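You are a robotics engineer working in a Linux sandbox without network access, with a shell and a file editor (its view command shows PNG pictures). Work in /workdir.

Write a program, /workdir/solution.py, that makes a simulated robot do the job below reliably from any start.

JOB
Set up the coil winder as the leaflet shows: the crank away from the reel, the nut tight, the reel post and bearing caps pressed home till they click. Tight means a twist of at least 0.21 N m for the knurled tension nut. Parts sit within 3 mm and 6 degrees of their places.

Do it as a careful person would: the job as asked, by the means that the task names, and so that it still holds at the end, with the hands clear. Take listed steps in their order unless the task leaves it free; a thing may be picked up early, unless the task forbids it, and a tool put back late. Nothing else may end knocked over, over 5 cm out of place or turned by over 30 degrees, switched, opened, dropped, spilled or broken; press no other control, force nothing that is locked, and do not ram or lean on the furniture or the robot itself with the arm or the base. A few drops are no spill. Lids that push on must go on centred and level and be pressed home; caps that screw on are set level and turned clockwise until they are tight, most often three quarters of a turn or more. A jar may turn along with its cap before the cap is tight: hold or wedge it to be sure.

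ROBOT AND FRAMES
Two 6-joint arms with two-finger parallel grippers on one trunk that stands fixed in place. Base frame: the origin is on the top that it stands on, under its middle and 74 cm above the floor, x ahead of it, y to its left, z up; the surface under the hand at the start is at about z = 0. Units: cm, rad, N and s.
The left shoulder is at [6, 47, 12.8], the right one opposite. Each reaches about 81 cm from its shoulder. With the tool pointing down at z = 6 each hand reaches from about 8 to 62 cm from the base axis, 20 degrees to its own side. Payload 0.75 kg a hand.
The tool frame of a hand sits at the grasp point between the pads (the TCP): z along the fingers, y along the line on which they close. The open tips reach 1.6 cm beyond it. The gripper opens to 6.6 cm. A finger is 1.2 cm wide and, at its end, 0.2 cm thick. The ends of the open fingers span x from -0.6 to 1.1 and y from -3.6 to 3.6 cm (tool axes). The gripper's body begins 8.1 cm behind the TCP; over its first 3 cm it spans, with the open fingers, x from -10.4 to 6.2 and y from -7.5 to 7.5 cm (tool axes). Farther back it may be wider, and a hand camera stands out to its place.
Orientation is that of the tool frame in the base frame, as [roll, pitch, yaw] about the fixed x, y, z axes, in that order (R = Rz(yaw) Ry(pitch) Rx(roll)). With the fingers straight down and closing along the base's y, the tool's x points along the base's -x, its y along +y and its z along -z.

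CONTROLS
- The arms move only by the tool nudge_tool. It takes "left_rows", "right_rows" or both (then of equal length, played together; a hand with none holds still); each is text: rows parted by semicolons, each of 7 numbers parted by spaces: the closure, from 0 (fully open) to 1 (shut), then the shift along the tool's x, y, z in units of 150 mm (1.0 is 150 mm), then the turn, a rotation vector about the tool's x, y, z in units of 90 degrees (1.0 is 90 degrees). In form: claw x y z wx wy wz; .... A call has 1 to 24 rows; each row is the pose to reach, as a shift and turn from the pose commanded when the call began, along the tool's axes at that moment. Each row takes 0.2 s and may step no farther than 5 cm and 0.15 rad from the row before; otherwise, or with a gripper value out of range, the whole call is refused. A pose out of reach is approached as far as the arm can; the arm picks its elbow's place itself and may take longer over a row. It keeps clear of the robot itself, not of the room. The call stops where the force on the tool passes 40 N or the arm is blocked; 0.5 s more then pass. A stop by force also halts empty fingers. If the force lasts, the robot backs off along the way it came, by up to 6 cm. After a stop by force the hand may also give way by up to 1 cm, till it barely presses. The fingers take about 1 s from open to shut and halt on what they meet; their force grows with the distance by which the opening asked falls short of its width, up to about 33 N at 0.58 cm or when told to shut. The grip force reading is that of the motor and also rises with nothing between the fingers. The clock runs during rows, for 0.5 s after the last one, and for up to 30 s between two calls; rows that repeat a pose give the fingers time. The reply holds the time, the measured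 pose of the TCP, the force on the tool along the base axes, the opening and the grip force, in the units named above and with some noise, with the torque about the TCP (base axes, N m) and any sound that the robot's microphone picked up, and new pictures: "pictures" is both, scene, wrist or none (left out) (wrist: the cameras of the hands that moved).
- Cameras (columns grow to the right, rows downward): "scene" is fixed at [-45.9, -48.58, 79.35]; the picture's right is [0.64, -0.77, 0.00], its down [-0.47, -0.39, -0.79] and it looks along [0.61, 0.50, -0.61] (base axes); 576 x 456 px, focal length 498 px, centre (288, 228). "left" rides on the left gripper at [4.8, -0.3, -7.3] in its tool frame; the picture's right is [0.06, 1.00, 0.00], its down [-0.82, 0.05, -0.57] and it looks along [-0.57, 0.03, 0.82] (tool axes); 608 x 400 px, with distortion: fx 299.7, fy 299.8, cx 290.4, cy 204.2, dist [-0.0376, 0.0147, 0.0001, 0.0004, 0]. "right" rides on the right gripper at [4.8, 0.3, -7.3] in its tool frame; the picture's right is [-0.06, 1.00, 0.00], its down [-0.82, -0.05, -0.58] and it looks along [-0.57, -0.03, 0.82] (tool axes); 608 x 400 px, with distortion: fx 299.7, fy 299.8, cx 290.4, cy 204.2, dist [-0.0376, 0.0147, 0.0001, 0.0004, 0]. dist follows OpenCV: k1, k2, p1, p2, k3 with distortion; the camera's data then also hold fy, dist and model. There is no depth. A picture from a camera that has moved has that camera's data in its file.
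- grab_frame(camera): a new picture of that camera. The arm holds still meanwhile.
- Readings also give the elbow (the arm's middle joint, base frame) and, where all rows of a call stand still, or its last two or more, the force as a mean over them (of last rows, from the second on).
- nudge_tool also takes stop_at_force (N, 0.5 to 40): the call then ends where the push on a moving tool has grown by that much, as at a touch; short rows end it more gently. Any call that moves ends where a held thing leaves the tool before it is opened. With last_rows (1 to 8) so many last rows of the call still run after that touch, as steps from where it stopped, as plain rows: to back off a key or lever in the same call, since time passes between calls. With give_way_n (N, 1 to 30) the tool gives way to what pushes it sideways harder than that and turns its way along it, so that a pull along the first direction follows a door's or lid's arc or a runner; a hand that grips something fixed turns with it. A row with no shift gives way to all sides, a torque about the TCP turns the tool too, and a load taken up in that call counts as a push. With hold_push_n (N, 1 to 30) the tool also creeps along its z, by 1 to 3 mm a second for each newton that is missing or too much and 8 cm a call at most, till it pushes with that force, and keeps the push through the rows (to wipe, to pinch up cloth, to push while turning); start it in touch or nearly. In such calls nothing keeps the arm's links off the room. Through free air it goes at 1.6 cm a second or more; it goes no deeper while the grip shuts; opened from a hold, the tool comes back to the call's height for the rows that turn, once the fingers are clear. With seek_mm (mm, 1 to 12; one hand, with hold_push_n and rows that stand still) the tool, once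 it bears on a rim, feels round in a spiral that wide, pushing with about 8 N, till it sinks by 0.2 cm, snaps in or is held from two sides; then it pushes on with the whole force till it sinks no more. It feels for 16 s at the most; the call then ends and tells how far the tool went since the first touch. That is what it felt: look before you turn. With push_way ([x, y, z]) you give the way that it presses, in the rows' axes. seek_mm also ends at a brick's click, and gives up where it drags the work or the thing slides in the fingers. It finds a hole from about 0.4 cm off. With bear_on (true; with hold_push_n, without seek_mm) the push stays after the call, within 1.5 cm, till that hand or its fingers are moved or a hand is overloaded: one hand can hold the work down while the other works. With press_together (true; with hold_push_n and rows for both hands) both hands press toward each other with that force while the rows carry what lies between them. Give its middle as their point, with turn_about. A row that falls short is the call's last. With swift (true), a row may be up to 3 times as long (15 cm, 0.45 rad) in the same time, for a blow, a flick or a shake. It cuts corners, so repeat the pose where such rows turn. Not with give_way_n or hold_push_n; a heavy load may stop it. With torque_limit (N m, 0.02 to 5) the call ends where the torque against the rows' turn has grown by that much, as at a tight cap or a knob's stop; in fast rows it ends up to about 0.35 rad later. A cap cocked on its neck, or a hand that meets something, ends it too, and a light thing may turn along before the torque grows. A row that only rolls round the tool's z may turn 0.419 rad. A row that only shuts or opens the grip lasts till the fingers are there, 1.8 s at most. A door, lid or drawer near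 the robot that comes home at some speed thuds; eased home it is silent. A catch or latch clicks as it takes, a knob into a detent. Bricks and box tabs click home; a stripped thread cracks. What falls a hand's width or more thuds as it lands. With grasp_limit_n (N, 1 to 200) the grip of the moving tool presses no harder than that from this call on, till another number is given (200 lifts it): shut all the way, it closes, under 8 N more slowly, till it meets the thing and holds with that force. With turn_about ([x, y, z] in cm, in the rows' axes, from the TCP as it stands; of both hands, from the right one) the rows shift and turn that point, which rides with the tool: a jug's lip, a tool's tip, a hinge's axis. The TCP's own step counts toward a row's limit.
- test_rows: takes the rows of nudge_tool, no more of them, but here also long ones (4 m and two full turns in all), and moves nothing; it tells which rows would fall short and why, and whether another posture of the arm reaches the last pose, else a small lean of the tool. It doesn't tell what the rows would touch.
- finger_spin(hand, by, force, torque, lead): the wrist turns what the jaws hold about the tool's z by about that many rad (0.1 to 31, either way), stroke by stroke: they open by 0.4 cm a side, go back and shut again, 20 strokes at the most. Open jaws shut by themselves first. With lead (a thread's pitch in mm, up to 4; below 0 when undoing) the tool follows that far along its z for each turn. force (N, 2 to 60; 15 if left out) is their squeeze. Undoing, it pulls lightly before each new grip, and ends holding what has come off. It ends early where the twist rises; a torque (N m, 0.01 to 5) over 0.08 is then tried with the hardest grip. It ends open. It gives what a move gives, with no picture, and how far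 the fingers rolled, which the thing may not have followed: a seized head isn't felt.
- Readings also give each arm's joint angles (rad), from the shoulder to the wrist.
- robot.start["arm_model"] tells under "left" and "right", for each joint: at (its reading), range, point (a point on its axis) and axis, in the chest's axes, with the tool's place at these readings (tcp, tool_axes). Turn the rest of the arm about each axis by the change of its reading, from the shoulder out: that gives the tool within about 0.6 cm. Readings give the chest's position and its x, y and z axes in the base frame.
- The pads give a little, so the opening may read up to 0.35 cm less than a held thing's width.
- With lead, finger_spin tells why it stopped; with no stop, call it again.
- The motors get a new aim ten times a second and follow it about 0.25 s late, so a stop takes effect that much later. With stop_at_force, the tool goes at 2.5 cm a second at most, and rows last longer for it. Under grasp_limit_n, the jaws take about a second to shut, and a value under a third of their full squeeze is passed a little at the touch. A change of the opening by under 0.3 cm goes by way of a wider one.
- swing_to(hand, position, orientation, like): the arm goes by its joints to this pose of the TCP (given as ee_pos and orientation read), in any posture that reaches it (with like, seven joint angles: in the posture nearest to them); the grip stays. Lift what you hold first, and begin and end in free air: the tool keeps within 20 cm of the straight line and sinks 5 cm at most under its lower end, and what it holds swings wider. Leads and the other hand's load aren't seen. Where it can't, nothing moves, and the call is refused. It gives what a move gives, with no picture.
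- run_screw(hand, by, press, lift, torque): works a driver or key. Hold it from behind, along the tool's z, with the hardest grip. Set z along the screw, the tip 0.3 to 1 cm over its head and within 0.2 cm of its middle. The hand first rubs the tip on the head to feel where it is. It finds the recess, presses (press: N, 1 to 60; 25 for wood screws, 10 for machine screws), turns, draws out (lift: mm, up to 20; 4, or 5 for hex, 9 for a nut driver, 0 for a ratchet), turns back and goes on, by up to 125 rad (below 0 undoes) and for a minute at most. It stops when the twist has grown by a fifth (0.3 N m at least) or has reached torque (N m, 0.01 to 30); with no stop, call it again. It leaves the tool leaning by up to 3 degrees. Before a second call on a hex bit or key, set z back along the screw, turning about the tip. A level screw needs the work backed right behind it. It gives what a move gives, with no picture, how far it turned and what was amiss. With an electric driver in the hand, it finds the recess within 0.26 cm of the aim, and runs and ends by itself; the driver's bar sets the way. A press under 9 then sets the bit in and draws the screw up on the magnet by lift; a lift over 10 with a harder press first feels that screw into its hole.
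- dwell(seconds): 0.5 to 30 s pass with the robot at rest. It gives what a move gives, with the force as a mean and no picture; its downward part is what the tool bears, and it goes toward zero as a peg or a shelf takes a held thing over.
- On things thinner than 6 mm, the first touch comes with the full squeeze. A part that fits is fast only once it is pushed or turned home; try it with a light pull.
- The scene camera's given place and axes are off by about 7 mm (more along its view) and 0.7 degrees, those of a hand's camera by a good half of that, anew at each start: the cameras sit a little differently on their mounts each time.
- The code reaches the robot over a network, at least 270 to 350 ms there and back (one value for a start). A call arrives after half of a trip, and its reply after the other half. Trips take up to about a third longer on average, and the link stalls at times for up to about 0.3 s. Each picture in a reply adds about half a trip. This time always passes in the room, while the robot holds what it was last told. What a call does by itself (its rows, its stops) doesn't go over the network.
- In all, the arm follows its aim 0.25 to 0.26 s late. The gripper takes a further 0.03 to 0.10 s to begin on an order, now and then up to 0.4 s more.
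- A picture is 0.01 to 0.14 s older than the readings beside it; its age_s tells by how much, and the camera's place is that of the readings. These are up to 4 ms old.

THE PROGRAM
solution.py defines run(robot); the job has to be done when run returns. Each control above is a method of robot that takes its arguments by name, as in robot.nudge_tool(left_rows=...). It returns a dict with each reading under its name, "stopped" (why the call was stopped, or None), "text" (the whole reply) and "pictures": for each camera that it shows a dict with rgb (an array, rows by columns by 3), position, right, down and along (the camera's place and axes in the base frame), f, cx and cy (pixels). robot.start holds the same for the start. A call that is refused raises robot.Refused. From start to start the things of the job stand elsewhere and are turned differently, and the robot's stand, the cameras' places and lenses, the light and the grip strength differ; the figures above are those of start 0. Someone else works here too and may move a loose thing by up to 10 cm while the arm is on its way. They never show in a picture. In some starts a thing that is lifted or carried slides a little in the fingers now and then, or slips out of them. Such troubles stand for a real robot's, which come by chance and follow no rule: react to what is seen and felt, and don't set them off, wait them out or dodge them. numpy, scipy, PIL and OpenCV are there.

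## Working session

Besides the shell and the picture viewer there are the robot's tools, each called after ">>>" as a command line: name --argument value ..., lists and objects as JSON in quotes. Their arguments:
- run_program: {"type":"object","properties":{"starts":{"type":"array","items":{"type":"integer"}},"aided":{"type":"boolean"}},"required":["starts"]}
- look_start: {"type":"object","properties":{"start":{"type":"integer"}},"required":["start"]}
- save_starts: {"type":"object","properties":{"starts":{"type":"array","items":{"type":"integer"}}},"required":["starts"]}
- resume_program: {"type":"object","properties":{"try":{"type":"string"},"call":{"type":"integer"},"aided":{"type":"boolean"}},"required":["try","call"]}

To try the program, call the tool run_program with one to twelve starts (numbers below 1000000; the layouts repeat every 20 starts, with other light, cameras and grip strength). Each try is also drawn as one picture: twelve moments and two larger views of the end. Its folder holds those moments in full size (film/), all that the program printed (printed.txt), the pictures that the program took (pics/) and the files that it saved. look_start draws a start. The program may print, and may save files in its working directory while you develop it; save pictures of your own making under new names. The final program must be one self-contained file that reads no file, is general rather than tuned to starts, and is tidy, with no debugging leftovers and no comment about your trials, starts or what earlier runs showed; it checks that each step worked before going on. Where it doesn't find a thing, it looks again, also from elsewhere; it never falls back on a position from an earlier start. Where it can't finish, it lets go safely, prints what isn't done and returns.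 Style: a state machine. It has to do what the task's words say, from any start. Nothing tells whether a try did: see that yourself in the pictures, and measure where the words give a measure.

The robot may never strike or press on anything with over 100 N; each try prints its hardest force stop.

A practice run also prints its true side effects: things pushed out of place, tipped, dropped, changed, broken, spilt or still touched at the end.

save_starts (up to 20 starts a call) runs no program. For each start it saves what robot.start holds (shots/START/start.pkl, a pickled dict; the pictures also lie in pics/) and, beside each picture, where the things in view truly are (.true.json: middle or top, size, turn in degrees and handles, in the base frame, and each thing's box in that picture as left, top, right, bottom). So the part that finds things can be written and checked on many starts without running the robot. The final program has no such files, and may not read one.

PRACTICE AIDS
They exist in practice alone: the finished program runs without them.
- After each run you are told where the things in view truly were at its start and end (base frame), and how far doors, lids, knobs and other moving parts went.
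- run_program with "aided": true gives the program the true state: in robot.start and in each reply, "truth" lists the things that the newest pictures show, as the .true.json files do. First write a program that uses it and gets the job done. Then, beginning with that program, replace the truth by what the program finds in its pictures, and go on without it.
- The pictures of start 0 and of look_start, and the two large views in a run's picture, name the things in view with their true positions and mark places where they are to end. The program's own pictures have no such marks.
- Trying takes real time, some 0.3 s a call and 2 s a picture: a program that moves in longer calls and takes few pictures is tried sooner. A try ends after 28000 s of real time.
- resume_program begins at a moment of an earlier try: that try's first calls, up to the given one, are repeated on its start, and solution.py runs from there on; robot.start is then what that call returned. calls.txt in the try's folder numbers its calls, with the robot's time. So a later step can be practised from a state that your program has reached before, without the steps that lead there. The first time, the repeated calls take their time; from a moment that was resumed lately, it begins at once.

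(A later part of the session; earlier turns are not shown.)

```bash
cd /workdir && cat dev/build.py && python3 dev/build.py final && wc -l solution.py && sed -n 1,420p solution.py
```

```text
import glob,sys,re
def core(): return ''.join(open(f).read() for f in sorted(glob.glob('/workdir/src/*.py')))
def dev(): return core()+''.join('\n\n'+open(f'/workdir/dev/{f}.py').read() for f in('logger','harness'))
if __name__=='__main__':
    s=core(); open('/workdir/dev/core.py','w').write(dev()+'\ndef note(*a,**k): pass\ndef show(*a,**k): pass\ndef truth(*a): return ""\nundump=_undump\n')
    if sys.argv[1:]==['final']:
        open('/workdir/solution.py','w').write(''.join(l for l in s.splitlines(True) if not l.rstrip().endswith('#dev')))
    elif sys.argv[1:2]==['dev']:
        open('/workdir/solution.py','w').write(dev()+'\n'+'\n'.join(sys.argv[2:])+'\n')
2019 solution.py
"""Sets up the coil winder in the order of its leaflet.

Each hand first calibrates itself on the winder's base plate and surveys the bench with its
camera. Parts are found by colour and located by fitting the edges of solid models to the
pictures. A state machine then takes every part through look, pick, fit and check; a part that
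lies on its side, or that only the other hand can fit, is first stood on a free spot.

Lengths are in cm, angles in rad, forces in N.
"""
import copy
import itertools
import math
from dataclasses import dataclass, replace
from functools import cached_property

import cv2
import numpy as np
from scipy import ndimage
from scipy.spatial import ConvexHull
from scipy.spatial.transform import Rotation

DEG = math.pi / 180
X, Y, Z = np.eye(3)
TOOL_DOWN = np.diag([-1.0, 1.0, -1.0])


# ------------------------------------------------------------------------------------ geometry

def norm(v):
    return np.linalg.norm(v, axis=-1)


def unit(v):
    return v / (norm(v)[..., None] + 1e-12)


def wrap(angle, period=2 * math.pi):
    return (angle + period / 2) % period - period / 2


def rot(vector):
    """Rotation matrices of rotation vectors (any leading dimensions)."""
    vector = np.asarray(vector, float)
    return Rotation.from_rotvec(vector.reshape(-1, 3)).as_matrix().reshape(vector.shape + (3,))


def rotvec(matrix):
    return Rotation.from_matrix(matrix.reshape(-1, 3, 3)).as_rotvec().reshape(matrix.shape[:-1])


def turn_onto(a, b):
    """The smallest rotation that takes direction a to direction b."""
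    axis = np.cross(a, b)
    return rot(unit(axis) * math.atan2(norm(axis), a @ b))


def apply(matrix, vector):
    return (matrix @ vector[..., None])[..., 0]


class Pose:
    """A rigid transform; p and R may have leading batch dimensions."""

    def __init__(self, p=(0, 0, 0), R=np.eye(3)):
        self.p, self.R = np.array(p, float), np.array(R, float)

    def __matmul__(self, other):
        return Pose(self.p + apply(self.R, other.p), self.R @ other.R)

    def __call__(self, points):
        return np.asarray(points, float) @ self.R.T + self.p

    def __add__(self, shift):
        return Pose(self.p + shift, self.R)

    def __getitem__(self, index):
        return Pose(self.p[index], self.R[index])

    @staticmethod
    def stack(poses):
        return Pose([a.p for a in poses], [a.R for a in poses])

    def inv(self):
        back = np.swapaxes(self.R, -1, -2)
        return Pose(-apply(back, self.p), back)

    def moved(self, step):
        """Shifted and turned about its own origin by a 6-vector in the outer axes."""
        return Pose(self.p + step[..., :3], rot(step[..., 3:]) @ self.R)

    def minus(self, other):
        """The 6-vector by which `other` has to be moved to become this pose."""
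        return np.concatenate([self.p - other.p, rotvec(self.R @ np.swapaxes(other.R, -1, -2))], -1)

    @property
    def yaw(self):
        return math.atan2(self.R[1, 0], self.R[0, 0])

    @property
    def tilt(self):
        return math.acos(np.clip(self.R[2, 2], -1, 1))


def level_pose(x, y, z, yaw=0.0):
    return Pose([x, y, z], rot(yaw * Z))


def even_turns(count):
    return Pose(np.zeros((count, 3)), rot(np.arange(count)[:, None] * 2 * math.pi / count * Z))


# ------------------------------------------------------------------------------------ pictures

class Lens:
    """Projection between a hand camera's own frame and its picture."""

    def __init__(self, picture):
        self.focal = np.array([picture["f"], picture.get("fy", picture["f"])])
        self.centre = np.array([picture["cx"], picture["cy"]]) - 0.5
        self.dist = np.array(picture.get("dist", np.zeros(5)), float)
        self.shape = picture["rgb"].shape[:2]

    def project(self, points):
        flat = np.clip(points[..., :2] / np.maximum(points[..., 2:], 0.2), -3, 3)
        x, y = flat[..., 0], flat[..., 1]
        k1, k2, p1, p2, k3 = self.dist
        r2 = np.minimum(x * x + y * y, 2.0)
        gain = 1 + r2 * (k1 + r2 * (k2 + r2 * k3))
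        bent = np.stack([x * gain + 2 * p1 * x * y + p2 * (r2 + 2 * x * x),
                         y * gain + 2 * p2 * x * y + p1 * (r2 + 2 * y * y)], -1)
        return bent * self.focal + self.centre

    def ray(self, pixels):
        pixels = np.asarray(pixels, float)
        rays = np.ones(pixels.shape[:-1] + (3,))
        rays[..., :2] = (pixels - self.centre) / self.focal
        for _ in range(3):
            rays[..., :2] += (pixels - self.project(rays)) / self.focal
        return unit(rays)


def sample(image, pixels):
    """Bilinear samples of an image, zero outside it."""
    flat = np.asarray(pixels, np.float32).reshape(-1, 2)
    grid = np.zeros((len(flat) // 1024 + 1, 1024, 2), np.float32)
    grid.reshape(-1, 2)[:len(flat)] = flat
    values = cv2.remap(image, grid, None, cv2.INTER_LINEAR)
    return values.reshape((-1,) + image.shape[2:])[:len(flat)].reshape(pixels.shape[:-1] + image.shape[2:])


def edge_normals(lens, points, tangents):
    """Pixels of edge points given in the camera's frame, and the edges' normals in the picture."""
    pixels = lens.project(points)
    along = unit(lens.project(points + 0.01 * tangents) - pixels)
    return pixels, np.stack([along[:, 1], -along[:, 0]], -1)


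def edge_peaks(image, pixels, normals, reach, keep=3):
    """The strongest colour steps within `reach` pixels along each normal: offsets and heights."""
    offsets = np.arange(-reach - 1.5, reach + 1.6, 0.5)
    along = np.stack([-normals[:, 1], normals[:, 0]], -1)[:, None]
    line = pixels[:, None] + offsets[:, None] * normals[:, None]
    profile = sum(sample(image, line + side * along).astype(np.float32) for side in (-1, 0, 1)) / 3
    slope = norm(profile[:, 2:] - profile[:, :-2])
    before, at, after = slope[:, :-2], slope[:, 1:-1], slope[:, 2:]
    height = np.where((at >= before) & (at > after), at, 0)
    place = offsets[2:-2] + 0.25 * (before - after) / np.minimum(before - 2 * at + after, -1e-6)
    best = np.argsort(-height * np.exp(-0.5 * (offsets[2:-2] / reach) ** 2), axis=1)[:, :keep]
    return np.take_along_axis(place, best, 1), np.take_along_axis(height, best, 1)


def ramp(value, low, high):
    return np.clip((value - low) / (high - low), 0, 1)


def tones(rgb):
    """Redness, yellowness and brightness as logarithms, which light and colour cast only shift."""
    red, green, blue = np.moveaxis(np.log(rgb.astype(np.float32) + 8), -1, 0)
    return np.stack([red - green, green - blue, green], -1)


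def colour_maps(image, wood):
    """How well each pixel suits each material, from 0 to 255; `wood` holds the bench top's tones."""
    red, yellow, light = np.moveaxis(tones(image) - wood, -1, 0)
    blue = ramp(yellow, -0.45, -0.6)
    green = ramp(red - 0.65 * np.minimum(yellow, 0), -0.17, -0.3)
    grey = ramp(yellow, -0.08, -0.2) * (1 - blue) * (1 - green)
    metal = ramp(red + yellow, -0.03, -0.13) * (1 - blue) * (1 - green)
    brass = ramp(yellow - np.maximum(red, 0), 0.14, 0.26)
    orange = ramp(red - 0.25 * yellow, 0.14, 0.24)
    plain = (1 - brass) * (1 - orange)
    maps = dict(blue=blue, green=green, metal=metal, brass=brass, orange=orange,
                white=grey * ramp(light, -0.4, 0.25), black=grey * ramp(light, 0, -0.5),
                cork=plain * ramp(red + yellow, -0.06, 0.2),
                wood=plain * (1 - grey) * (1 - blue) * (1 - green) * ramp(light, -1.2, -0.8))
    return {name: (255 * share).astype(np.uint8) for name, share in maps.items()}


# Outline of the finger on the tool's +y side as its camera sees it, y counted from the pad:
# two points of the outer edge, the two corners of the tip, and a point of the inner edge.
FINGER_OUTLINE = np.array([[1.14, 0.811, 0.16], [0.852, 0.183, 1.6], [0.897, -0.007, 1.6],
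                           [-0.131, -0.012, 1.6], [-1.899, 0.485, -3.22]])
FULL_OPENING = 6.6


def finger_outline(side, opening):
    return (FINGER_OUTLINE + opening / 2 * Y) * [1, side, 1]


class View:
    """A picture of a hand camera with the joint angles at which it was taken."""

    def __init__(self, arm, rgb, q, opening):
        self.arm, self.lens, self.q, self.opening = arm, arm.lens, q, opening
        self.image = cv2.GaussianBlur(np.ascontiguousarray(rgb, np.uint8), (0, 0), 0.7)
        self.update()

    def update(self):
        """Takes the camera's pose, and the area its fingers leave free, from the arm's model."""
        model = self.arm.model
        self.tool = model.tool(self.q)
        self.pose = self.tool @ model.mount
        rows, columns = self.lens.shape
        self.free = np.zeros(self.lens.shape, np.uint8)
        self.free[2:-2, 2:-2] = 255
        for side in (-1, 1):
            outer, top, _, corner, inner = pixels = self.lens.project(
                model.mount.inv()(finger_outline(side, self.opening)))
            shoulder = outer + (outer - top) * 28 / max(outer[1] - top[1], 1)
            border = columns * (0.5 + side)
            shape = np.vstack([[border, shoulder[1]], shoulder, pixels, corner + 3 * (inner - corner),
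                               [border, 2 * rows]]).round().astype(np.int32)
            cv2.fillPoly(self.free, [shape], 0)
            cv2.polylines(self.free, [shape], True, 0, 5)

    @cached_property
    def colours(self):
        return colour_maps(self.image, self.arm.wood)

    def local(self, points):
        return (points - self.pose.p) @ self.pose.R

    def project(self, points):
        return self.lens.project(self.local(points))

    def shows(self, points):
        local = self.local(points)
        return (sample(self.free, self.lens.project(local)) == 255) & (local[..., 2] > 2)

    def on_plane(self, pixels, height):
        rays = self.lens.ray(pixels) @ self.pose.R.T
        return self.pose.p + rays * ((height - self.pose.p[2]) / np.minimum(rays[..., 2:], -0.05))


@dataclass
class Fit:
    """A shape's pose as fitted to pictures; `support` is the share of its edges that were found."""
    pose: Pose
    support: float
    count: int
    information: np.ndarray


MIN_EDGE = 3.0
FREE = np.array([3, 3, 3, 0.2, 0.2, 0.2])


def match_edges(shape, pose, view, reach, hidden):
    """Edge offsets found in one view, and their derivative by a step of the shape's pose."""
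    points, tangents = shape.edges(pose.inv()(view.pose.p))
    points, tangents = pose(points), tangents @ pose.R.T
    local = view.local(points)
    pixels, normals = edge_normals(view.lens, local, tangents @ view.pose.R)
    use = local[:, 2] > 2
    for side in (-1, 0, 1):
        use &= sample(view.free, pixels + side * min(reach, 4) * normals) == 255
    if hidden and use.any():
        use[use] = ~hidden(points[use], view)
    points, local, pixels, normals = points[use], local[use], pixels[use], normals[use]
    offsets, heights = edge_peaks(view.image, pixels, normals, reach)
    slope = np.c_[normals, -(normals * local[:, :2]).sum(1) / local[:, 2]] * view.lens.focal[0] / local[:, 2:]
    slope = slope @ view.pose.R.T
    return offsets, heights, np.c_[slope, np.cross(points - pose.p, slope)]


def edge_support(found, slope):
    """The share of edges found, with half the say for the direction in which the fewest were."""
    across = (unit(slope[:, :2]) @ circle(1, count=24)[:12, :2].T) ** 4
    return float(found.mean() + ((found @ across + found.mean()) / (across.sum(0) + 1)).min()) / 2


def fit_shape(shape, guess, views, sigma, reaches=(4, 2), hidden=None, axes=np.eye(3), start=None):
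    """Fits a shape's edges to views. `sigma` tells how far, along and about `axes`, `guess` may be off."""
    both = np.kron(np.eye(2), axes)
    stiffness = both @ np.diag(np.asarray(sigma, float) ** -2) @ both.T
    pose, support, count, information = start or guess, 0.0, 0, np.zeros((6, 6))
    for reach in reaches:
        matches = [match_edges(shape, pose, view, reach, hidden) for view in views]
        offsets, heights, slope = (np.concatenate(parts) for parts in zip(*matches))
        count = len(offsets)
        if count < 8:
            return Fit(pose, 0.0, count, np.zeros((6, 6)))
        trust = np.where(heights > MIN_EDGE, heights / (heights + 12), 0)
        trust *= heights / (heights.max(1, keepdims=True) + 1e-9)
        strayed, step = pose.minus(guess), np.zeros(6)
        for spread in np.geomspace(0.7 * reach, max(0.2 * reach, 0.6), 6):
            misses = offsets - (slope @ step)[:, None]
            weights = trust * np.exp(-0.5 * (misses / spread) ** 2)
            weights /= (weights.sum(1, keepdims=True) + 0.3) * max(spread, 0.8) ** 2
            information = slope.T @ (slope * weights.sum(1)[:, None])
            pull = slope.T @ (weights * misses).sum(1) - stiffness @ (strayed + step)
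            step += np.linalg.solve(information + stiffness, pull)
        support = edge_support(((abs(misses) < max(0.2 * reach, 1.0)) & (trust > 0.1)).any(1), slope)
        pose = pose.moved(step)
    return Fit(pose, support, count, information)


# ------------------------------------------------------------------------------- the base plate

PLATE_HALF = (7.19, 15.0)
PLATE_TOP = 2.4
POST_SOCKET = (1.8, 10.6)
PIN_HOLES = ((4.4, 3.6), (4.4, -3.4))
UPRIGHT_SOCKETS = ((-3.4, 1.0), (-3.4, -10.4))
PLATE_CUTS = [(POST_SOCKET, (0.938, 0.938)), ((-5.6, 8.64), (0.81, 3.93))]
PLATE_CUTS += [(socket, (1.535, 0.842)) for socket in UPRIGHT_SOCKETS]
PIN_HOLE_RADIUS = 0.63


class Outline:
    """A set of lines that are edges from wherever they are seen."""

    def __init__(self, segments, spacing):
        self.points, self.tangents = [], []
        for a, b in np.asarray(segments, float):
            count = max(1, min(round(norm(b - a) / spacing), 30))
            self.points += [a + (b - a) * (k + 1) / (count + 1) for k in range(count)]
            self.tangents += [unit(b - a)] * count
        self.points, self.tangents = np.array(self.points), np.array(self.tangents)

    def edges(self, _eye):
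        return self.points, self.tangents


def rectangle(centre, half, z=0.0):
    return np.array([[centre[0] + a * half[0], centre[1] + b * half[1], z]
                     for a, b in ((1, 1), (-1, 1), (-1, -1), (1, -1))])


def circle(radius, z=0.0, count=32, centre=(0, 0)):
    angles = np.arange(count) * 2 * math.pi / count
    return np.c_[centre[0] + radius * np.cos(angles), centre[1] + radius * np.sin(angles), np.full(count, z)]


PLATE_LOOPS = [rectangle((0, 0), PLATE_HALF)] + [rectangle(*cut) for cut in PLATE_CUTS]
PLATE_LOOPS += [circle(PIN_HOLE_RADIUS * 1.02, 0, 16, hole) for hole in PIN_HOLES]
PLATE = Outline([pair for loop in PLATE_LOOPS for pair in zip(loop, np.roll(loop, 1, 0))], 0.45)


def green(image):
    red, middle, blue = np.moveaxis(image.astype(np.float32), -1, 0)
    return (middle > 1.08 * red) & (middle > 1.02 * blue) & (middle > 50)


def search_plate(views, near=None):
    """A rough pose of the plate from where the views are green, or None."""
    cell, half = 0.3, 60
    span = np.arange(-half, half + 1) * cell
    middle, margin = ((28, 0), 70) if near is None else (near.p[:2], 13)
    wide = np.arange(-half - margin, half + margin + 1) * cell
    grid = np.stack(np.broadcast_arrays(middle[0] + wide[:, None], middle[1] + wide, PLATE_TOP), -1)
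    seen = sum((green(sample(view.image, view.project(grid))) * 2.0 - 1) * view.shows(grid) for view in views)
    best, found = 100 / cell ** 2, None
    for yaw in np.arange(-180, 180, 5) * DEG if near is None else near.yaw + np.arange(-6, 7, 3) * DEG:
        template = np.zeros((len(span), len(span)), np.float32)
        surround = rectangle((0, 0), np.add(PLATE_HALF, 2))
        for loop, value in zip([surround] + PLATE_LOOPS, [-1, 1] + [-5] * 6):
            corners = (loop @ rot(yaw * Z).T)[:, 1::-1] / cell + half
            cv2.fillPoly(template, [corners.round().astype(np.int32)], value)
        scores = cv2.matchTemplate(seen.astype(np.float32), template, cv2.TM_CCORR)
        i, j = np.unravel_index(scores.argmax(), scores.shape)
        if scores[i, j] > best:
            best, found = scores[i, j], Pose(grid[i + half, j + half], rot(yaw * Z))
    return found


# --------------------------------------------------------------------------------- solid models

class Piece:
    """A convex body; a round one has its axis along z."""

    def __init__(self, corners, is_round=False):
        self.corners, self.is_round = np.array(corners, float), is_round
        low, high = self.corners.min(0), self.corners.max(0)
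        self.middle, self.half = (low + high) / 2, (high - low) / 2
        self.hull = ConvexHull(self.corners)
        self.planes = np.unique(self.hull.equations.round(6), axis=0)

    def contains(self, points):
        return (points @ self.planes[:, :3].T + self.planes[:, 3] < 0).all(-1)

    def distance(self, points):
        """Signed distance of points from the box or cylinder round the piece."""
        beyond = abs(points - self.middle)
        if self.is_round:
            beyond = np.stack([norm(beyond[..., :2]), beyond[..., 2]], -1)
        beyond = beyond - self.half[-beyond.shape[-1]:]
        return norm(np.maximum(beyond, 0)) + np.minimum(beyond.max(-1), 0)

    def hides(self, points, eye):
        """Whether the piece lies between each point and the eye."""
        start = points @ self.planes[:, :3].T + self.planes[:, 3] + 0.004
        rate = (eye - points) @ self.planes[:, :3].T + 1e-12
        cross = -start / rate
        return np.where(rate < 0, cross, 0).max(1) < np.where(rate > 0, cross, 1).min(1)

    def creases(self, spacing):
        """Points along the edges, each with the edge's direction and its two faces' normals."""
        hull = self.hull
        for face, neighbours in enumerate(hull.neighbors):
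```

```bash
cd /workdir && sed -n 420,900p solution.py
```

```text
        for face, neighbours in enumerate(hull.neighbors):
            for corner, other in enumerate(neighbours):
                first, second = hull.equations[[face, other], :3]
                if face < other and first @ second < 0.9999:
                    a, b = self.corners[np.delete(hull.simplices[face], corner)]
                    count = max(1, round(norm(b - a) / spacing))
                    yield from ((a + (b - a) * (k + 0.5) / count, unit(b - a), first, second) for k in range(count))


def turned(*profile, centre=(0, 0)):
    """A round piece through (radius, height) pairs."""
    count = 36 if max(radius for radius, _ in profile) > 1 else 24
    return Piece(np.vstack([circle(radius, z, count, centre) for radius, z in profile]), True)


def block(half, low, high, centre=(0, 0)):
    return Piece(np.vstack([rectangle(centre, half, z) for z in (low, high)]))


def mirrored(half_depth, *outline):
    """Two prisms along y, with an outline of (x, z) pairs and its mirror image."""
    return [Piece([(side * x, y, z) for x, z in outline for y in (-half_depth, half_depth)]) for side in (-1, 1)]


class Solid:
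    """A union of convex pieces, perhaps with a bore through it along z."""

    def __init__(self, *pieces, bore=0.0, spacing=0.2):
        self.pieces, self.bore = pieces, bore
        self.corners = np.vstack([piece.corners for piece in pieces])
        self.bounds = Piece(self.corners, all(piece.is_round for piece in pieces))
        self.middle, self.height = self.bounds.middle, self.corners[:, 2].max()
        self.radius = norm(self.corners - self.middle).max()
        creases = []
        for piece in pieces:
            own = np.array(list(piece.creases(spacing)))
            point, first, second = own[:, 0], 0.01 * own[:, 2], 0.01 * own[:, 3]
            covered = np.zeros((3, len(own)), bool)
            for other in set(pieces) - {piece}:
                covered |= other.contains(point + [first + second, first - second, second - first])
            creases.append(own[~covered.any(0) | (covered[0] & (covered[1] != covered[2]))])
        for z, face in ((0, -Z), (self.height, Z)) if bore else ():
            creases.append([(point, unit(np.cross(Z, point)), face, 0 * Z) for point in circle(bore, z, 20)])
        self.points, self.tangents, self.first, self.second = np.concatenate(creases).transpose(1, 0, 2)
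        on_end = np.maximum(abs(self.first[:, 2]), abs(self.second[:, 2])) > 0.99
        self.sharp = on_end | ((self.first * self.second).sum(1) < 0.6)
        spread = self.middle + self.bounds.half * np.random.default_rng(0).uniform(-1, 1, (4000, 3))
        self.inner = spread[self.distance(spread) < -0.15][:60]

    def distance(self, points):
        return np.min([piece.distance(points) for piece in self.pieces], 0)

    def hides(self, points, eye):
        return np.any([piece.hides(points, eye) for piece in self.pieces], 0)

    def edges(self, eye):
        """The outline and the sharp edges seen from a point given in the solid's own frame."""
        first, second = (((eye - self.points) * normal).sum(1) > 0 for normal in (self.first, self.second))
        seen = (first != second) | (self.sharp & first)
        seen[seen] = ~self.hides(self.points[seen], eye)
        return self.points[seen], self.tangents[seen]


# ------------------------------------------------------------------------------------ the parts

@dataclass(eq=False)
class Kind:
    """A sort of part. Its frame has z along its axis and, but for the mandrel, starts at its foot.

    pinches: where it may be gripped, as (height, direction of the squeeze, width).
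    ups:     the directions that point up when it rests on a level floor, as it is fitted first.
    turns:   in how many ways round its axis it fits.
    """
    name: str
    count: int
    colour: str
    solid: Solid
    pinches: list
    ups: tuple = (Z, X)
    turns: int = 36

    @property
    def reversible(self):
        return self.solid.bore > 0 or len(self.solid.pieces) == 1

    @cached_property
    def turnings(self):
        """The turns about its axis that leave it as it was."""
        return even_turns(self.turns)

    def resting(self, up, place, yaw=0.0):
        """Its pose on the floor point `place`."""
        turn = rot(yaw * Z) @ (rot(math.pi * X) if up[2] == -1 else turn_onto(up, Z))
        middle = turn @ self.solid.middle
        return Pose(np.subtract(place, [middle[0], middle[1], (self.solid.corners @ up).min()]), turn)


PIN = Kind("guide pin", 2, "brass",
           Solid(turned((0.43, 0), (0.6, 0.17), (0.6, 4.43), (0.43, 4.6))), [(3.5, 0, 1.2)])
ROLLER = Kind("guide roller", 2, "white",
              Solid(turned((1.6, 0), (1.6, 0.6), (1.2, 1)), turned((1.2, 1), (1.6, 1.4), (1.6, 2)), bore=0.64),
              [(0.85, 0, 3.2)])
POST = Kind("reel post", 1, "metal",
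            Solid(block((0.9, 0.9), 0, 1.5), turned((1.6, 1.5), (1.6, 1.9)),
                  turned((0.6, 1.9), (0.6, 7.55), (0.48, 7.67)), turned((0.39, 7.67), (0.39, 9.3), (0.3, 9.4))),
            [(height, angle * DEG, 1.2) for height in (6.3, 3.8) for angle in range(0, 90, 10)],
            (Z, unit(X - 0.161 * Z)), 4)
DISC = Kind("cork brake disc", 1, "cork", Solid(turned((2.2, 0), (2.2, 0.8)), bore=0.65), [(0.75, 0, 4.4)])
REEL = Kind("copper wire reel", 1, "orange",
            Solid(turned((2.8, 0), (2.8, 0.3)), turned((2.5, 0.3), (2.5, 3.7)), turned((2.8, 3.7), (2.8, 4)), bore=0.7),
            [(3.3, 0, 5.6)])
COLLAR = Kind("blue collar", 1, "blue", Solid(turned((1.6, 0), (1.6, 1.2)), bore=0.65), [(0.8, 0, 3.2)])
NUT = Kind("knurled tension nut", 1, "brass",
           Solid(turned((1.44, 0), (1.48, 0.04), (1.48, 1.36), (1.44, 1.4)), bore=0.475), [(0.9, 0, 3.0)])
UPRIGHT = Kind("winder upright", 2, "metal",
               Solid(block((1.5, 0.8), 0, 1.6), block((2, 0.8), 1.6, 6.4),
                     *mirrored(0.8, (0.54, 6.4), (2, 6.4), (2, 7.7), (1.9, 7.8), (0.73, 7.8), (0.54, 7.61))),
               [(5.2, 90 * DEG, 1.6), (6.0, 0, 4.0)], (Z, Y, X, -Z), 2)
MANDREL = Kind("crank mandrel", 1, "metal",
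               Solid(turned((0.5, -7.15), (0.5, -4.75)), turned((1, -4.75), (1, 4.75)),
                     turned((0.5, 4.75), (0.5, 7.45)), turned((2.3, 7.45), (2.3, 8.45)), spacing=0.35),
               [(1.0, 0, 2.0)], (unit(X + 0.107 * Z),))
CAP = Kind("bearing cap", 2, "black",
           Solid(Piece([*block((2.4, 0.9), 0.8, 1.7).corners, *rectangle((0, 0), (2.3, 0.8), 1.8)]),
                 *mirrored(0.9, (2.06, 0.8), (2.4, 0.8), (2.4, 0), (2.18, 0), (2.06, 0.12))),
           [(1.35, 90 * DEG, 1.8), (1.0, 0, 4.8)], (Z, Y, -Z, X), 2)
KINDS = (PIN, ROLLER, POST, DISC, REEL, COLLAR, NUT, UPRIGHT, MANDREL, CAP)


@dataclass(eq=False)
class Part:
    kind: Kind
    pose: Pose
    likeness: float = 0.0
    examined: bool = False
    fitted: bool = False

    @property
    def middle(self):
        return self.pose(self.kind.solid.middle)

    @property
    def corners(self):
        return self.pose(self.kind.solid.corners)

    def hides(self, points, eye):
        inward = self.pose.inv()
        return self.kind.solid.hides(inward(points), inward(eye))


@dataclass(eq=False)
class Step:
    """A part's seat in the plate's frame, how far it slides to get there, and whether it clicks home."""
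    kind: Kind
    seat: Pose
    depth: float
    clicks: bool = False


NUT_TRAVEL, NUT_PITCH = 0.75, 0.125
LEAFLET = [*(Step(PIN, Pose([*hole, -1.6]), 1.6) for hole in PIN_HOLES),
           *(Step(ROLLER, Pose([*hole, 0]), 3.0) for hole in PIN_HOLES),
           Step(POST, Pose([*POST_SOCKET, -1.5]), 1.5, True),
           Step(DISC, Pose([*POST_SOCKET, 0.4]), 7.5),
           Step(REEL, Pose([*POST_SOCKET, 1.2]), 6.7),
           Step(COLLAR, Pose([*POST_SOCKET, 5.2]), 2.7),
           Step(NUT, Pose([*POST_SOCKET, 6.4 + NUT_TRAVEL]), 0.8),
           *(Step(UPRIGHT, Pose([*socket, -1.6]), 1.6) for socket in UPRIGHT_SOCKETS),
           Step(MANDREL, Pose([*np.mean(UPRIGHT_SOCKETS, 0), 5.3], rot(90 * DEG * X)), 1.4),
           *(Step(CAP, Pose([*socket, 5.4]), 0.8, True) for socket in UPRIGHT_SOCKETS)]


# ------------------------------------------------------------------- kinematics and calibration

HAND_LENGTH = 20.0
ARM_LENGTH = 60.6
WRIST_REACH = 59.6


def pose_of(reply, hand):
    return Pose(reply[hand + "_ee_pos"], Rotation.from_euler("xyz", reply[hand + "_orientation"]).as_matrix())


class ArmModel:
    """An arm's kinematics as its motors read them, and the errors that give the true pose.

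    errors: joint offsets (6), then a shift and turn each of the arm's foot (6) and its tool (6).
    """
    ERROR_SIGMA = np.r_[np.array([1.0, 0.7, 0.7, 3, 2, 2]) * DEG, [0.1] * 3, [0.2 * DEG] * 3,
                        [0.1] * 3, [0.3 * DEG] * 3]

    def __init__(self, start, hand):
        given = start["arm_model"][hand]
        self.joints = [k for k, axis in enumerate(given["axis"]) if any(axis)]
        chest = Pose(start["chest position"], Rotation.from_matrix(np.transpose(start["chest axes"])).as_matrix())
        self.home = np.array(given["at"])[self.joints]
        self.limits = np.array(given["range"])[self.joints]
        self.points = chest(given["point"])[self.joints]
        self.axes = unit(np.array(given["axis"])[self.joints] @ chest.R.T)
        self.tcp = chest @ Pose(given["tcp"], Rotation.from_matrix(np.transpose(given["tool_axes"])).as_matrix())
        self.shoulder = self.points[1]
        self.signs = np.array([1, 1, 1, 1, 1, 1] if hand == "left" else [-1, 1, 1, -1, 1, -1])
        self.errors = np.zeros(len(self.ERROR_SIGMA))
        picture = start["pictures"][hand]
        axes = Rotation.from_matrix(np.transpose([picture[k] for k in ("right", "down", "along")])).as_matrix()
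        self.mount = pose_of(start, hand).inv() @ Pose(picture["position"], axes)

    def chain(self, q):
        """The tool's pose as read at joint angles q, and the joints' points and axes."""
        turns = rot(self.axes * (q - self.home)[..., None])
        link = Pose(np.zeros(q.shape[:-1] + (3,)), np.broadcast_to(np.eye(3), q.shape[:-1] + (3, 3)))
        points, axes = [], []
        for k in range(6):
            points.append(link.p + link.R @ self.points[k])
            axes.append(link.R @ self.axes[k])
            link = link @ Pose(self.points[k] - turns[..., k, :, :] @ self.points[k], turns[..., k, :, :])
        return link @ self.tcp, np.stack(points, -2), np.stack(axes, -2)

    def tool(self, q, errors=None):
        """The true pose of the fingers at joint angles q."""
        errors = self.errors if errors is None else errors
        foot = Pose(self.shoulder).moved(errors[..., 6:12]) @ Pose(-self.shoulder)
        return foot @ self.chain(q + errors[..., :6])[0] @ Pose().moved(errors[..., 12:18])

    def solve(self, pose, q):
        """The joint angles near q at which the tool is read at `pose`."""
        q = np.broadcast_to(q, pose.p.shape[:-1] + (6,))
        for _ in range(25):
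            now, points, axes = self.chain(q)
            miss = pose.minus(now)
            if abs(miss).max() < 1e-5:
                break
            slope = np.concatenate([np.cross(axes, now.p[..., None, :] - points), 20 * axes], -1)
            normal = slope @ np.swapaxes(slope, -1, -2) + 1e-3 * np.eye(6)
            step = np.linalg.solve(normal, slope @ (miss * [1, 1, 1, 20, 20, 20])[..., None])[..., 0]
            q = q + step / np.maximum(1, 2.5 * abs(step[..., :5]).max(-1, keepdims=True))
        return q

    def joints_for(self, pose):
        """Joint angles that truly bring the fingers to `pose`; NaN where there are none."""
        foot = Pose(self.shoulder).moved(self.errors[6:12]) @ Pose(-self.shoulder)
        pose = foot.inv() @ pose @ Pose().moved(self.errors[12:18]).inv()
        wrist = pose.p - HAND_LENGTH * pose.R[..., 2] - self.shoulder
        near = (norm(wrist) < WRIST_REACH) & (norm(wrist[..., :2]) > 8)
        wrist, pose = wrist[near], pose[near]
        azimuth = np.arctan2(wrist[:, 1], wrist[:, 0])
        bend = np.arccos(norm(wrist) / ARM_LENGTH)
        shoulder, elbow = np.arccos(unit(wrist)[:, 2]) - bend - 0.2, 2 * bend + 0.2
        hand = rot(-(shoulder + elbow)[:, None] * Y) @ rot(-azimuth[:, None] * Z) @ pose.R
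        seed = np.c_[-azimuth, shoulder, elbow, -np.arctan2(hand[:, 1, 2], hand[:, 0, 2]),
                     np.arccos(np.clip(hand[:, 2, 2], -1, 1)), -np.arctan2(hand[:, 2, 1], -hand[:, 2, 0])]
        q = np.full(near.shape + (6,), np.nan)
        if near.any():
            q[near] = wrap(self.solve(pose, seed * self.signs) - self.errors[:6])
        within = ((q > self.limits[:, 0] + 0.05) & (q < self.limits[:, 1] - 0.05)).all(-1)
        within &= (q[..., 4] > 0.12) & (abs(q[..., 3]) < 2)
        return np.where(within[..., None], q, np.nan)


def find_mount(arm, views):
    """Places a hand's camera relative to its fingers, which alone stay sharp in the mean picture."""
    mean = View(arm, np.mean([view.image for view in views], 0, np.float32).round(), views[0].q, FULL_OPENING)
    mean.pose, mean.free = arm.model.mount, np.full(arm.lens.shape, 255, np.uint8)
    outlines = [finger_outline(side, np.mean([view.opening for view in views])) for side in (-1, 1)]
    fingers = Outline([line[k:k + 2] for line in outlines for k in (0, 2, 3)], 0.13)
    shifts = itertools.product((-0.4, 0, 0.4), (-0.3, 0, 0.3), (-1, 0, 1))
    fits = [fit_shape(fingers, Pose(), [mean], [0.8] * 3 + [0.3 * DEG] * 3, (12, 5, 2),
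                      start=Pose(mean.pose.R @ shift)) for shift in shifts]
    best = max(fits, key=lambda fit: fit.support)
    arm.model.mount = best.pose.inv() @ arm.model.mount
    return best.support > 0.8


@dataclass
class Sighting:
    """A thing's pose in a camera's frame; `weight` whitens a miss given in that frame."""
    arm: object
    q: np.ndarray
    thing: object
    pose: Pose
    weight: np.ndarray


def sighting(view, thing, fit, floor=0.02):
    both = np.kron(np.eye(2), view.pose.R)
    spread = np.linalg.inv(both.T @ fit.information @ both + 1e-3 * np.eye(6))
    spread += np.diag([floor] * 3 + [floor / 20] * 3) ** 2
    return Sighting(view.arm, view.q, thing, view.pose.inv() @ fit.pose, np.linalg.cholesky(np.linalg.inv(spread)).T)


def calibrate(arms, sightings):
    """Adjusts both arms' errors, and the level poses of the things sighted, to all sightings."""
    things = list({id(seen.thing): seen.thing for seen in sightings}.values())
    size, delta = len(ArmModel.ERROR_SIGMA), 1e-5
    column = {id(thing): len(arms) * size + 3 * k for k, thing in enumerate(things)}
    level = np.eye(6)[[0, 1, 5]]
    stiffness = np.r_[np.tile(ArmModel.ERROR_SIGMA, len(arms)), np.tile([5, 5, 0.3], len(things))] ** -2.0
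    for scale in (300, 30, 10, 4, 4, 4):
        normal = np.diag(stiffness)
        pull = -stiffness * np.concatenate([arm.model.errors for arm in arms] + [np.zeros(3 * len(things))])
        for index, arm in enumerate(arms):
            own = [seen for seen in sightings if seen.arm is arm]
            if not own:
                continue
            q, measured = np.array([seen.q for seen in own]), Pose.stack([seen.pose for seen in own])
            places = Pose.stack([seen.thing.pose for seen in own])
            errors = arm.model.errors + np.vstack([np.zeros(size), delta * np.eye(size)])[:, None]
            cameras = (arm.model.tool(q, errors) @ arm.model.mount).inv()
            misses = np.concatenate([(cameras @ places).minus(measured),
                                     (cameras[0] @ places.moved(delta * level[:, None])).minus(measured)])
            misses = apply(np.array([seen.weight for seen in own]), misses)
            for k, seen in enumerate(own):
                columns = np.r_[index * size + np.arange(size), column[id(seen.thing)] + np.arange(3)]
                slope = (misses[1:, k] - misses[0, k]) / delta
                trust = 1 / (1 + (norm(misses[0, k]) / scale) ** 2)
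                normal[np.ix_(columns, columns)] += trust * slope @ slope.T
                pull[columns] -= trust * slope @ misses[0, k]
        step = np.linalg.solve(normal, pull)
        for index, arm in enumerate(arms):
            arm.model.errors = arm.model.errors + step[index * size:(index + 1) * size]
        for thing in things:
            thing.pose = thing.pose.moved(step[column[id(thing)]:][:3] @ level)


# ---------------------------------------------------------------------------------- moving an arm

PAD = np.array([0.38, 0.0, 1.0])
EMPTY = 0.7
TRIED, REFUSED = 1.0, 5.0


class Setback(Exception):
    """A step did not go as it should."""


class Arm:
    """Moves one hand by true poses, making up for the sag and the friction of its joints."""
    ROW_SHIFT, ROW_TURN, ROWS = 4.6, 0.14, 24
    STIFFNESS = np.array([4300, 26500, 22700, 7800, 3700, 1040])

    def __init__(self, robot, name):
        self.robot, self.name, self.side = robot, name, 1 if name == "left" else -1
        self.model = ArmModel(robot.start, name)
        self.lens = Lens(robot.start["pictures"][name])
        self.opening_asked, self.bias, self.clicks = FULL_OPENING, np.zeros(6), 0
        self.wood, self.aim_known = None, False
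        self.load = self.gripped = self.held = None
        self.shunned = []
        self.parking = Pose([30, 42 * self.side, 24], TOOL_DOWN)
        self.read(robot.start)
        self.goal, self.aim = self.q, pose_of(robot.start, name)

    def read(self, reply):
        self.reply = reply
        angles = np.array(reply[self.name + "_joint angles"])[self.model.joints]
        self.q = self.model.solve(pose_of(reply, self.name), angles)
        self.opening = reply[self.name + "_width"]
        heard = reply.get("heard") or ""
        self.clicks += heard.count("snap") + heard.count("click") - heard.count("pop")

    @property
    def tool(self):
        return self.model.tool(self.q)

    @property
    def twist_felt(self):
        """The torque (N m) against a clockwise turn of the wrist."""
        return -pose_of(self.reply, self.name).R[:, 2] @ self.reply[self.name + "_moment"]

    def joints_for(self, pose):
        q = self.model.joints_for(pose)
        if np.isnan(q).any():
            raise Setback(f"a pose is out of the {self.name} arm's reach")
        return q

    def lead(self, q, travel):
        """How far the motors must be aimed beyond joint angles q to get there by `travel`."""
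        reach = norm(self.model.chain(q)[1][..., 4, :2] - self.model.shoulder[:2])[..., None]
        sag = np.array([0, 6.3, -7.3, 0, 0, 0]) - reach * [0, 0.55, 0, 0, 0, 0]
        friction = np.array([1.3, 1.5, 6.0, 2.5, 2.6, 1.7]) + reach * [0, 0.18, 0, 0, 0, 0]
        return (sag + friction * np.clip(travel / 0.003, -1, 1)) / 1000 + self.bias

    def dislike(self, tools):
        """The cost of tool poses for being like those that have been tried or refused."""
        return sum(weight * np.exp(-norm(tools.minus(pose) / np.repeat([0.35, 17 * DEG], 3)) ** 2)
                   for pose, weight in self.shunned)

    def rows_for(self, steps):
        """The argument that tells the robot to make these steps from the motors' aim."""
        closure = float(np.clip(1 - self.opening_asked / FULL_OPENING, 0, 1))
        rows = steps / np.repeat([15, math.pi / 2], 3)
        return {self.name + "_rows": ";".join(" ".join(f"{v:.6f}" for v in (closure, *row)) for row in rows)}

    def allows(self, path):
        """Asks the robot whether it would go through rows of joint angles."""
        path = path[::-(len(path) // self.ROWS + 1)][::-1]
        aims = self.model.chain(path + self.lead(path, np.diff(path, axis=0, prepend=[self.q])))[0]
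        steps = (self.aim.inv() @ aims).minus(Pose())
        for before, turn in itertools.pairwise(steps[:, 3:]):
            if norm(turn - before) > math.pi:
                turn -= 2 * math.pi * unit(turn)
        return "fall short" not in self.robot.test_rows(**self.rows_for(steps))["text"]

    def send(self, aims, picture=False, **options):
        """Leads the motors' aim through these poses, in as many rows and calls as it takes."""
        rows, turn = [], self.ROW_TURN * (3 if options.get("swift") else 1)
        for before, after in zip([self.aim] + aims, aims):
            step = after.minus(before)
            count = int(max(norm(step[:3]) / self.ROW_SHIFT, norm(step[3:]) / turn)) + 1
            rows += [before.moved(step * (k + 1) / count) for k in range(count)]
        while rows:
            batch, rows = Pose.stack(rows[:self.ROWS]), rows[self.ROWS:]
            pictures = "wrist" if picture and not rows else "none"
            steps = (self.aim.inv() @ batch).minus(Pose())
            self.read(self.robot.nudge_tool(pictures=pictures, **self.rows_for(steps), **options))
            self.aim = batch[-1]
            if self.reply["stopped"] or "out of reach" in self.reply["text"]:
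                self.shunned.append((self.model.tool(self.goal), REFUSED))
                self.goal, self.aim, self.aim_known = self.q, pose_of(self.reply, self.name), False
                raise Setback(f"the {self.name} arm stopped: {self.reply['stopped'] or 'out of reach'}")

    def follow(self, path, opening=None, rest=0, **options):
        """Goes through rows of joint angles and then stands still for `rest` rows."""
        path = np.atleast_2d(path)
        self.opening_asked = self.opening_asked if opening is None else opening
        aims = self.model.chain(path + self.lead(path, np.diff(path, axis=0, prepend=[self.q])))[0]
        self.goal = path[-1]
        self.send([aims[k] for k in range(len(path))] + [aims[-1]] * rest, **options)

    def rows_between(self, start, end, shift=3.5):
        poses = self.model.chain(np.linspace(start, end, 13))[0]
        steps = poses[1:].minus(poses[:-1])
        count = int(12 * max(norm(steps[:, :3]).max() / shift, norm(steps[:, 3:]).max() / 0.125)) + 1
        return np.linspace(start, end, count + 1)[1:]

    def line(self, pose, step=2.0, **options):
        """Goes straight to a pose, `step` cm a row."""
        start = self.model.tool(self.goal)
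        way = pose.minus(start)
        count = int(max(norm(way[:3]) / step, norm(way[3:]) / 0.1)) + 1
        self.follow(self.joints_for(start.moved(np.linspace(0, way, count + 1)[1:])), **options)

    def give(self):
        """How far each joint's aim must be led for the fingers to press down with one newton."""
        tool, points, axes = self.model.chain(self.q + self.model.errors[:6])
        return -np.cross(axes, tool(PAD) - points)[:, 2] / self.STIFFNESS

    def press(self, force, **options):
        """Presses down where the hand is, free of side forces."""
        self.follow(self.q + np.outer([0.5, 1, 1], force * self.give()), **options)

    def wiggle(self, force, size):
        """Presses down while the hand makes a small circle and turns to and fro, which frees a part that binds."""
        steps = np.zeros((17, 6))
        steps[:8, :3] = circle(size, count=8)
        steps[8:, 5] = 0.35 * size * np.sin(np.linspace(0, 2 * math.pi, 9))
        poses = (self.tool @ Pose(PAD)).moved(steps) @ Pose(-PAD)
        self.follow(self.joints_for(poses) + force * self.give())
        self.press(force)

    def twist(self, torque):
        """Turns the wrist clockwise in small steps till it meets this torque (N m); gives the torque felt twice."""
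        felt, followed, start = [0.0, self.twist_felt], 0.0, self.q[5]
        while sorted(felt)[-2] < torque and len(felt) < 50 and abs(self.q[5]) < self.model.limits[5, 1] - 0.15:
            if abs(self.q[5] - start) > (0.1 if max(felt[-2:]) < 0.3 * torque else 0.5):
                break
            step = np.clip(100 * (1.1 * torque - felt[-1]) / self.STIFFNESS[5] + 0.7 * followed, 0.002, 0.05)
            before = self.q[5]
            self.follow(self.goal - self.side * step * np.eye(6)[5], rest=2)
            followed = self.side * (before - self.q[5])
            felt.append(self.twist_felt)
        return sorted(felt)[-2]

    def rise(self, height):
        """Goes straight up by a height, or as far as the arm reaches."""
        poses = self.model.tool(self.goal).moved(np.linspace(0, height, 21)[:, None] * np.eye(6)[2])
        reached = np.cumprod(~np.isnan(self.model.joints_for(poses)[:, 0])).sum()
        if reached:
            self.line(poses[reached - 1], step=1.0)

    def settle(self, pose, heights=(0.9, 0.55, 0.25, 0)):
```

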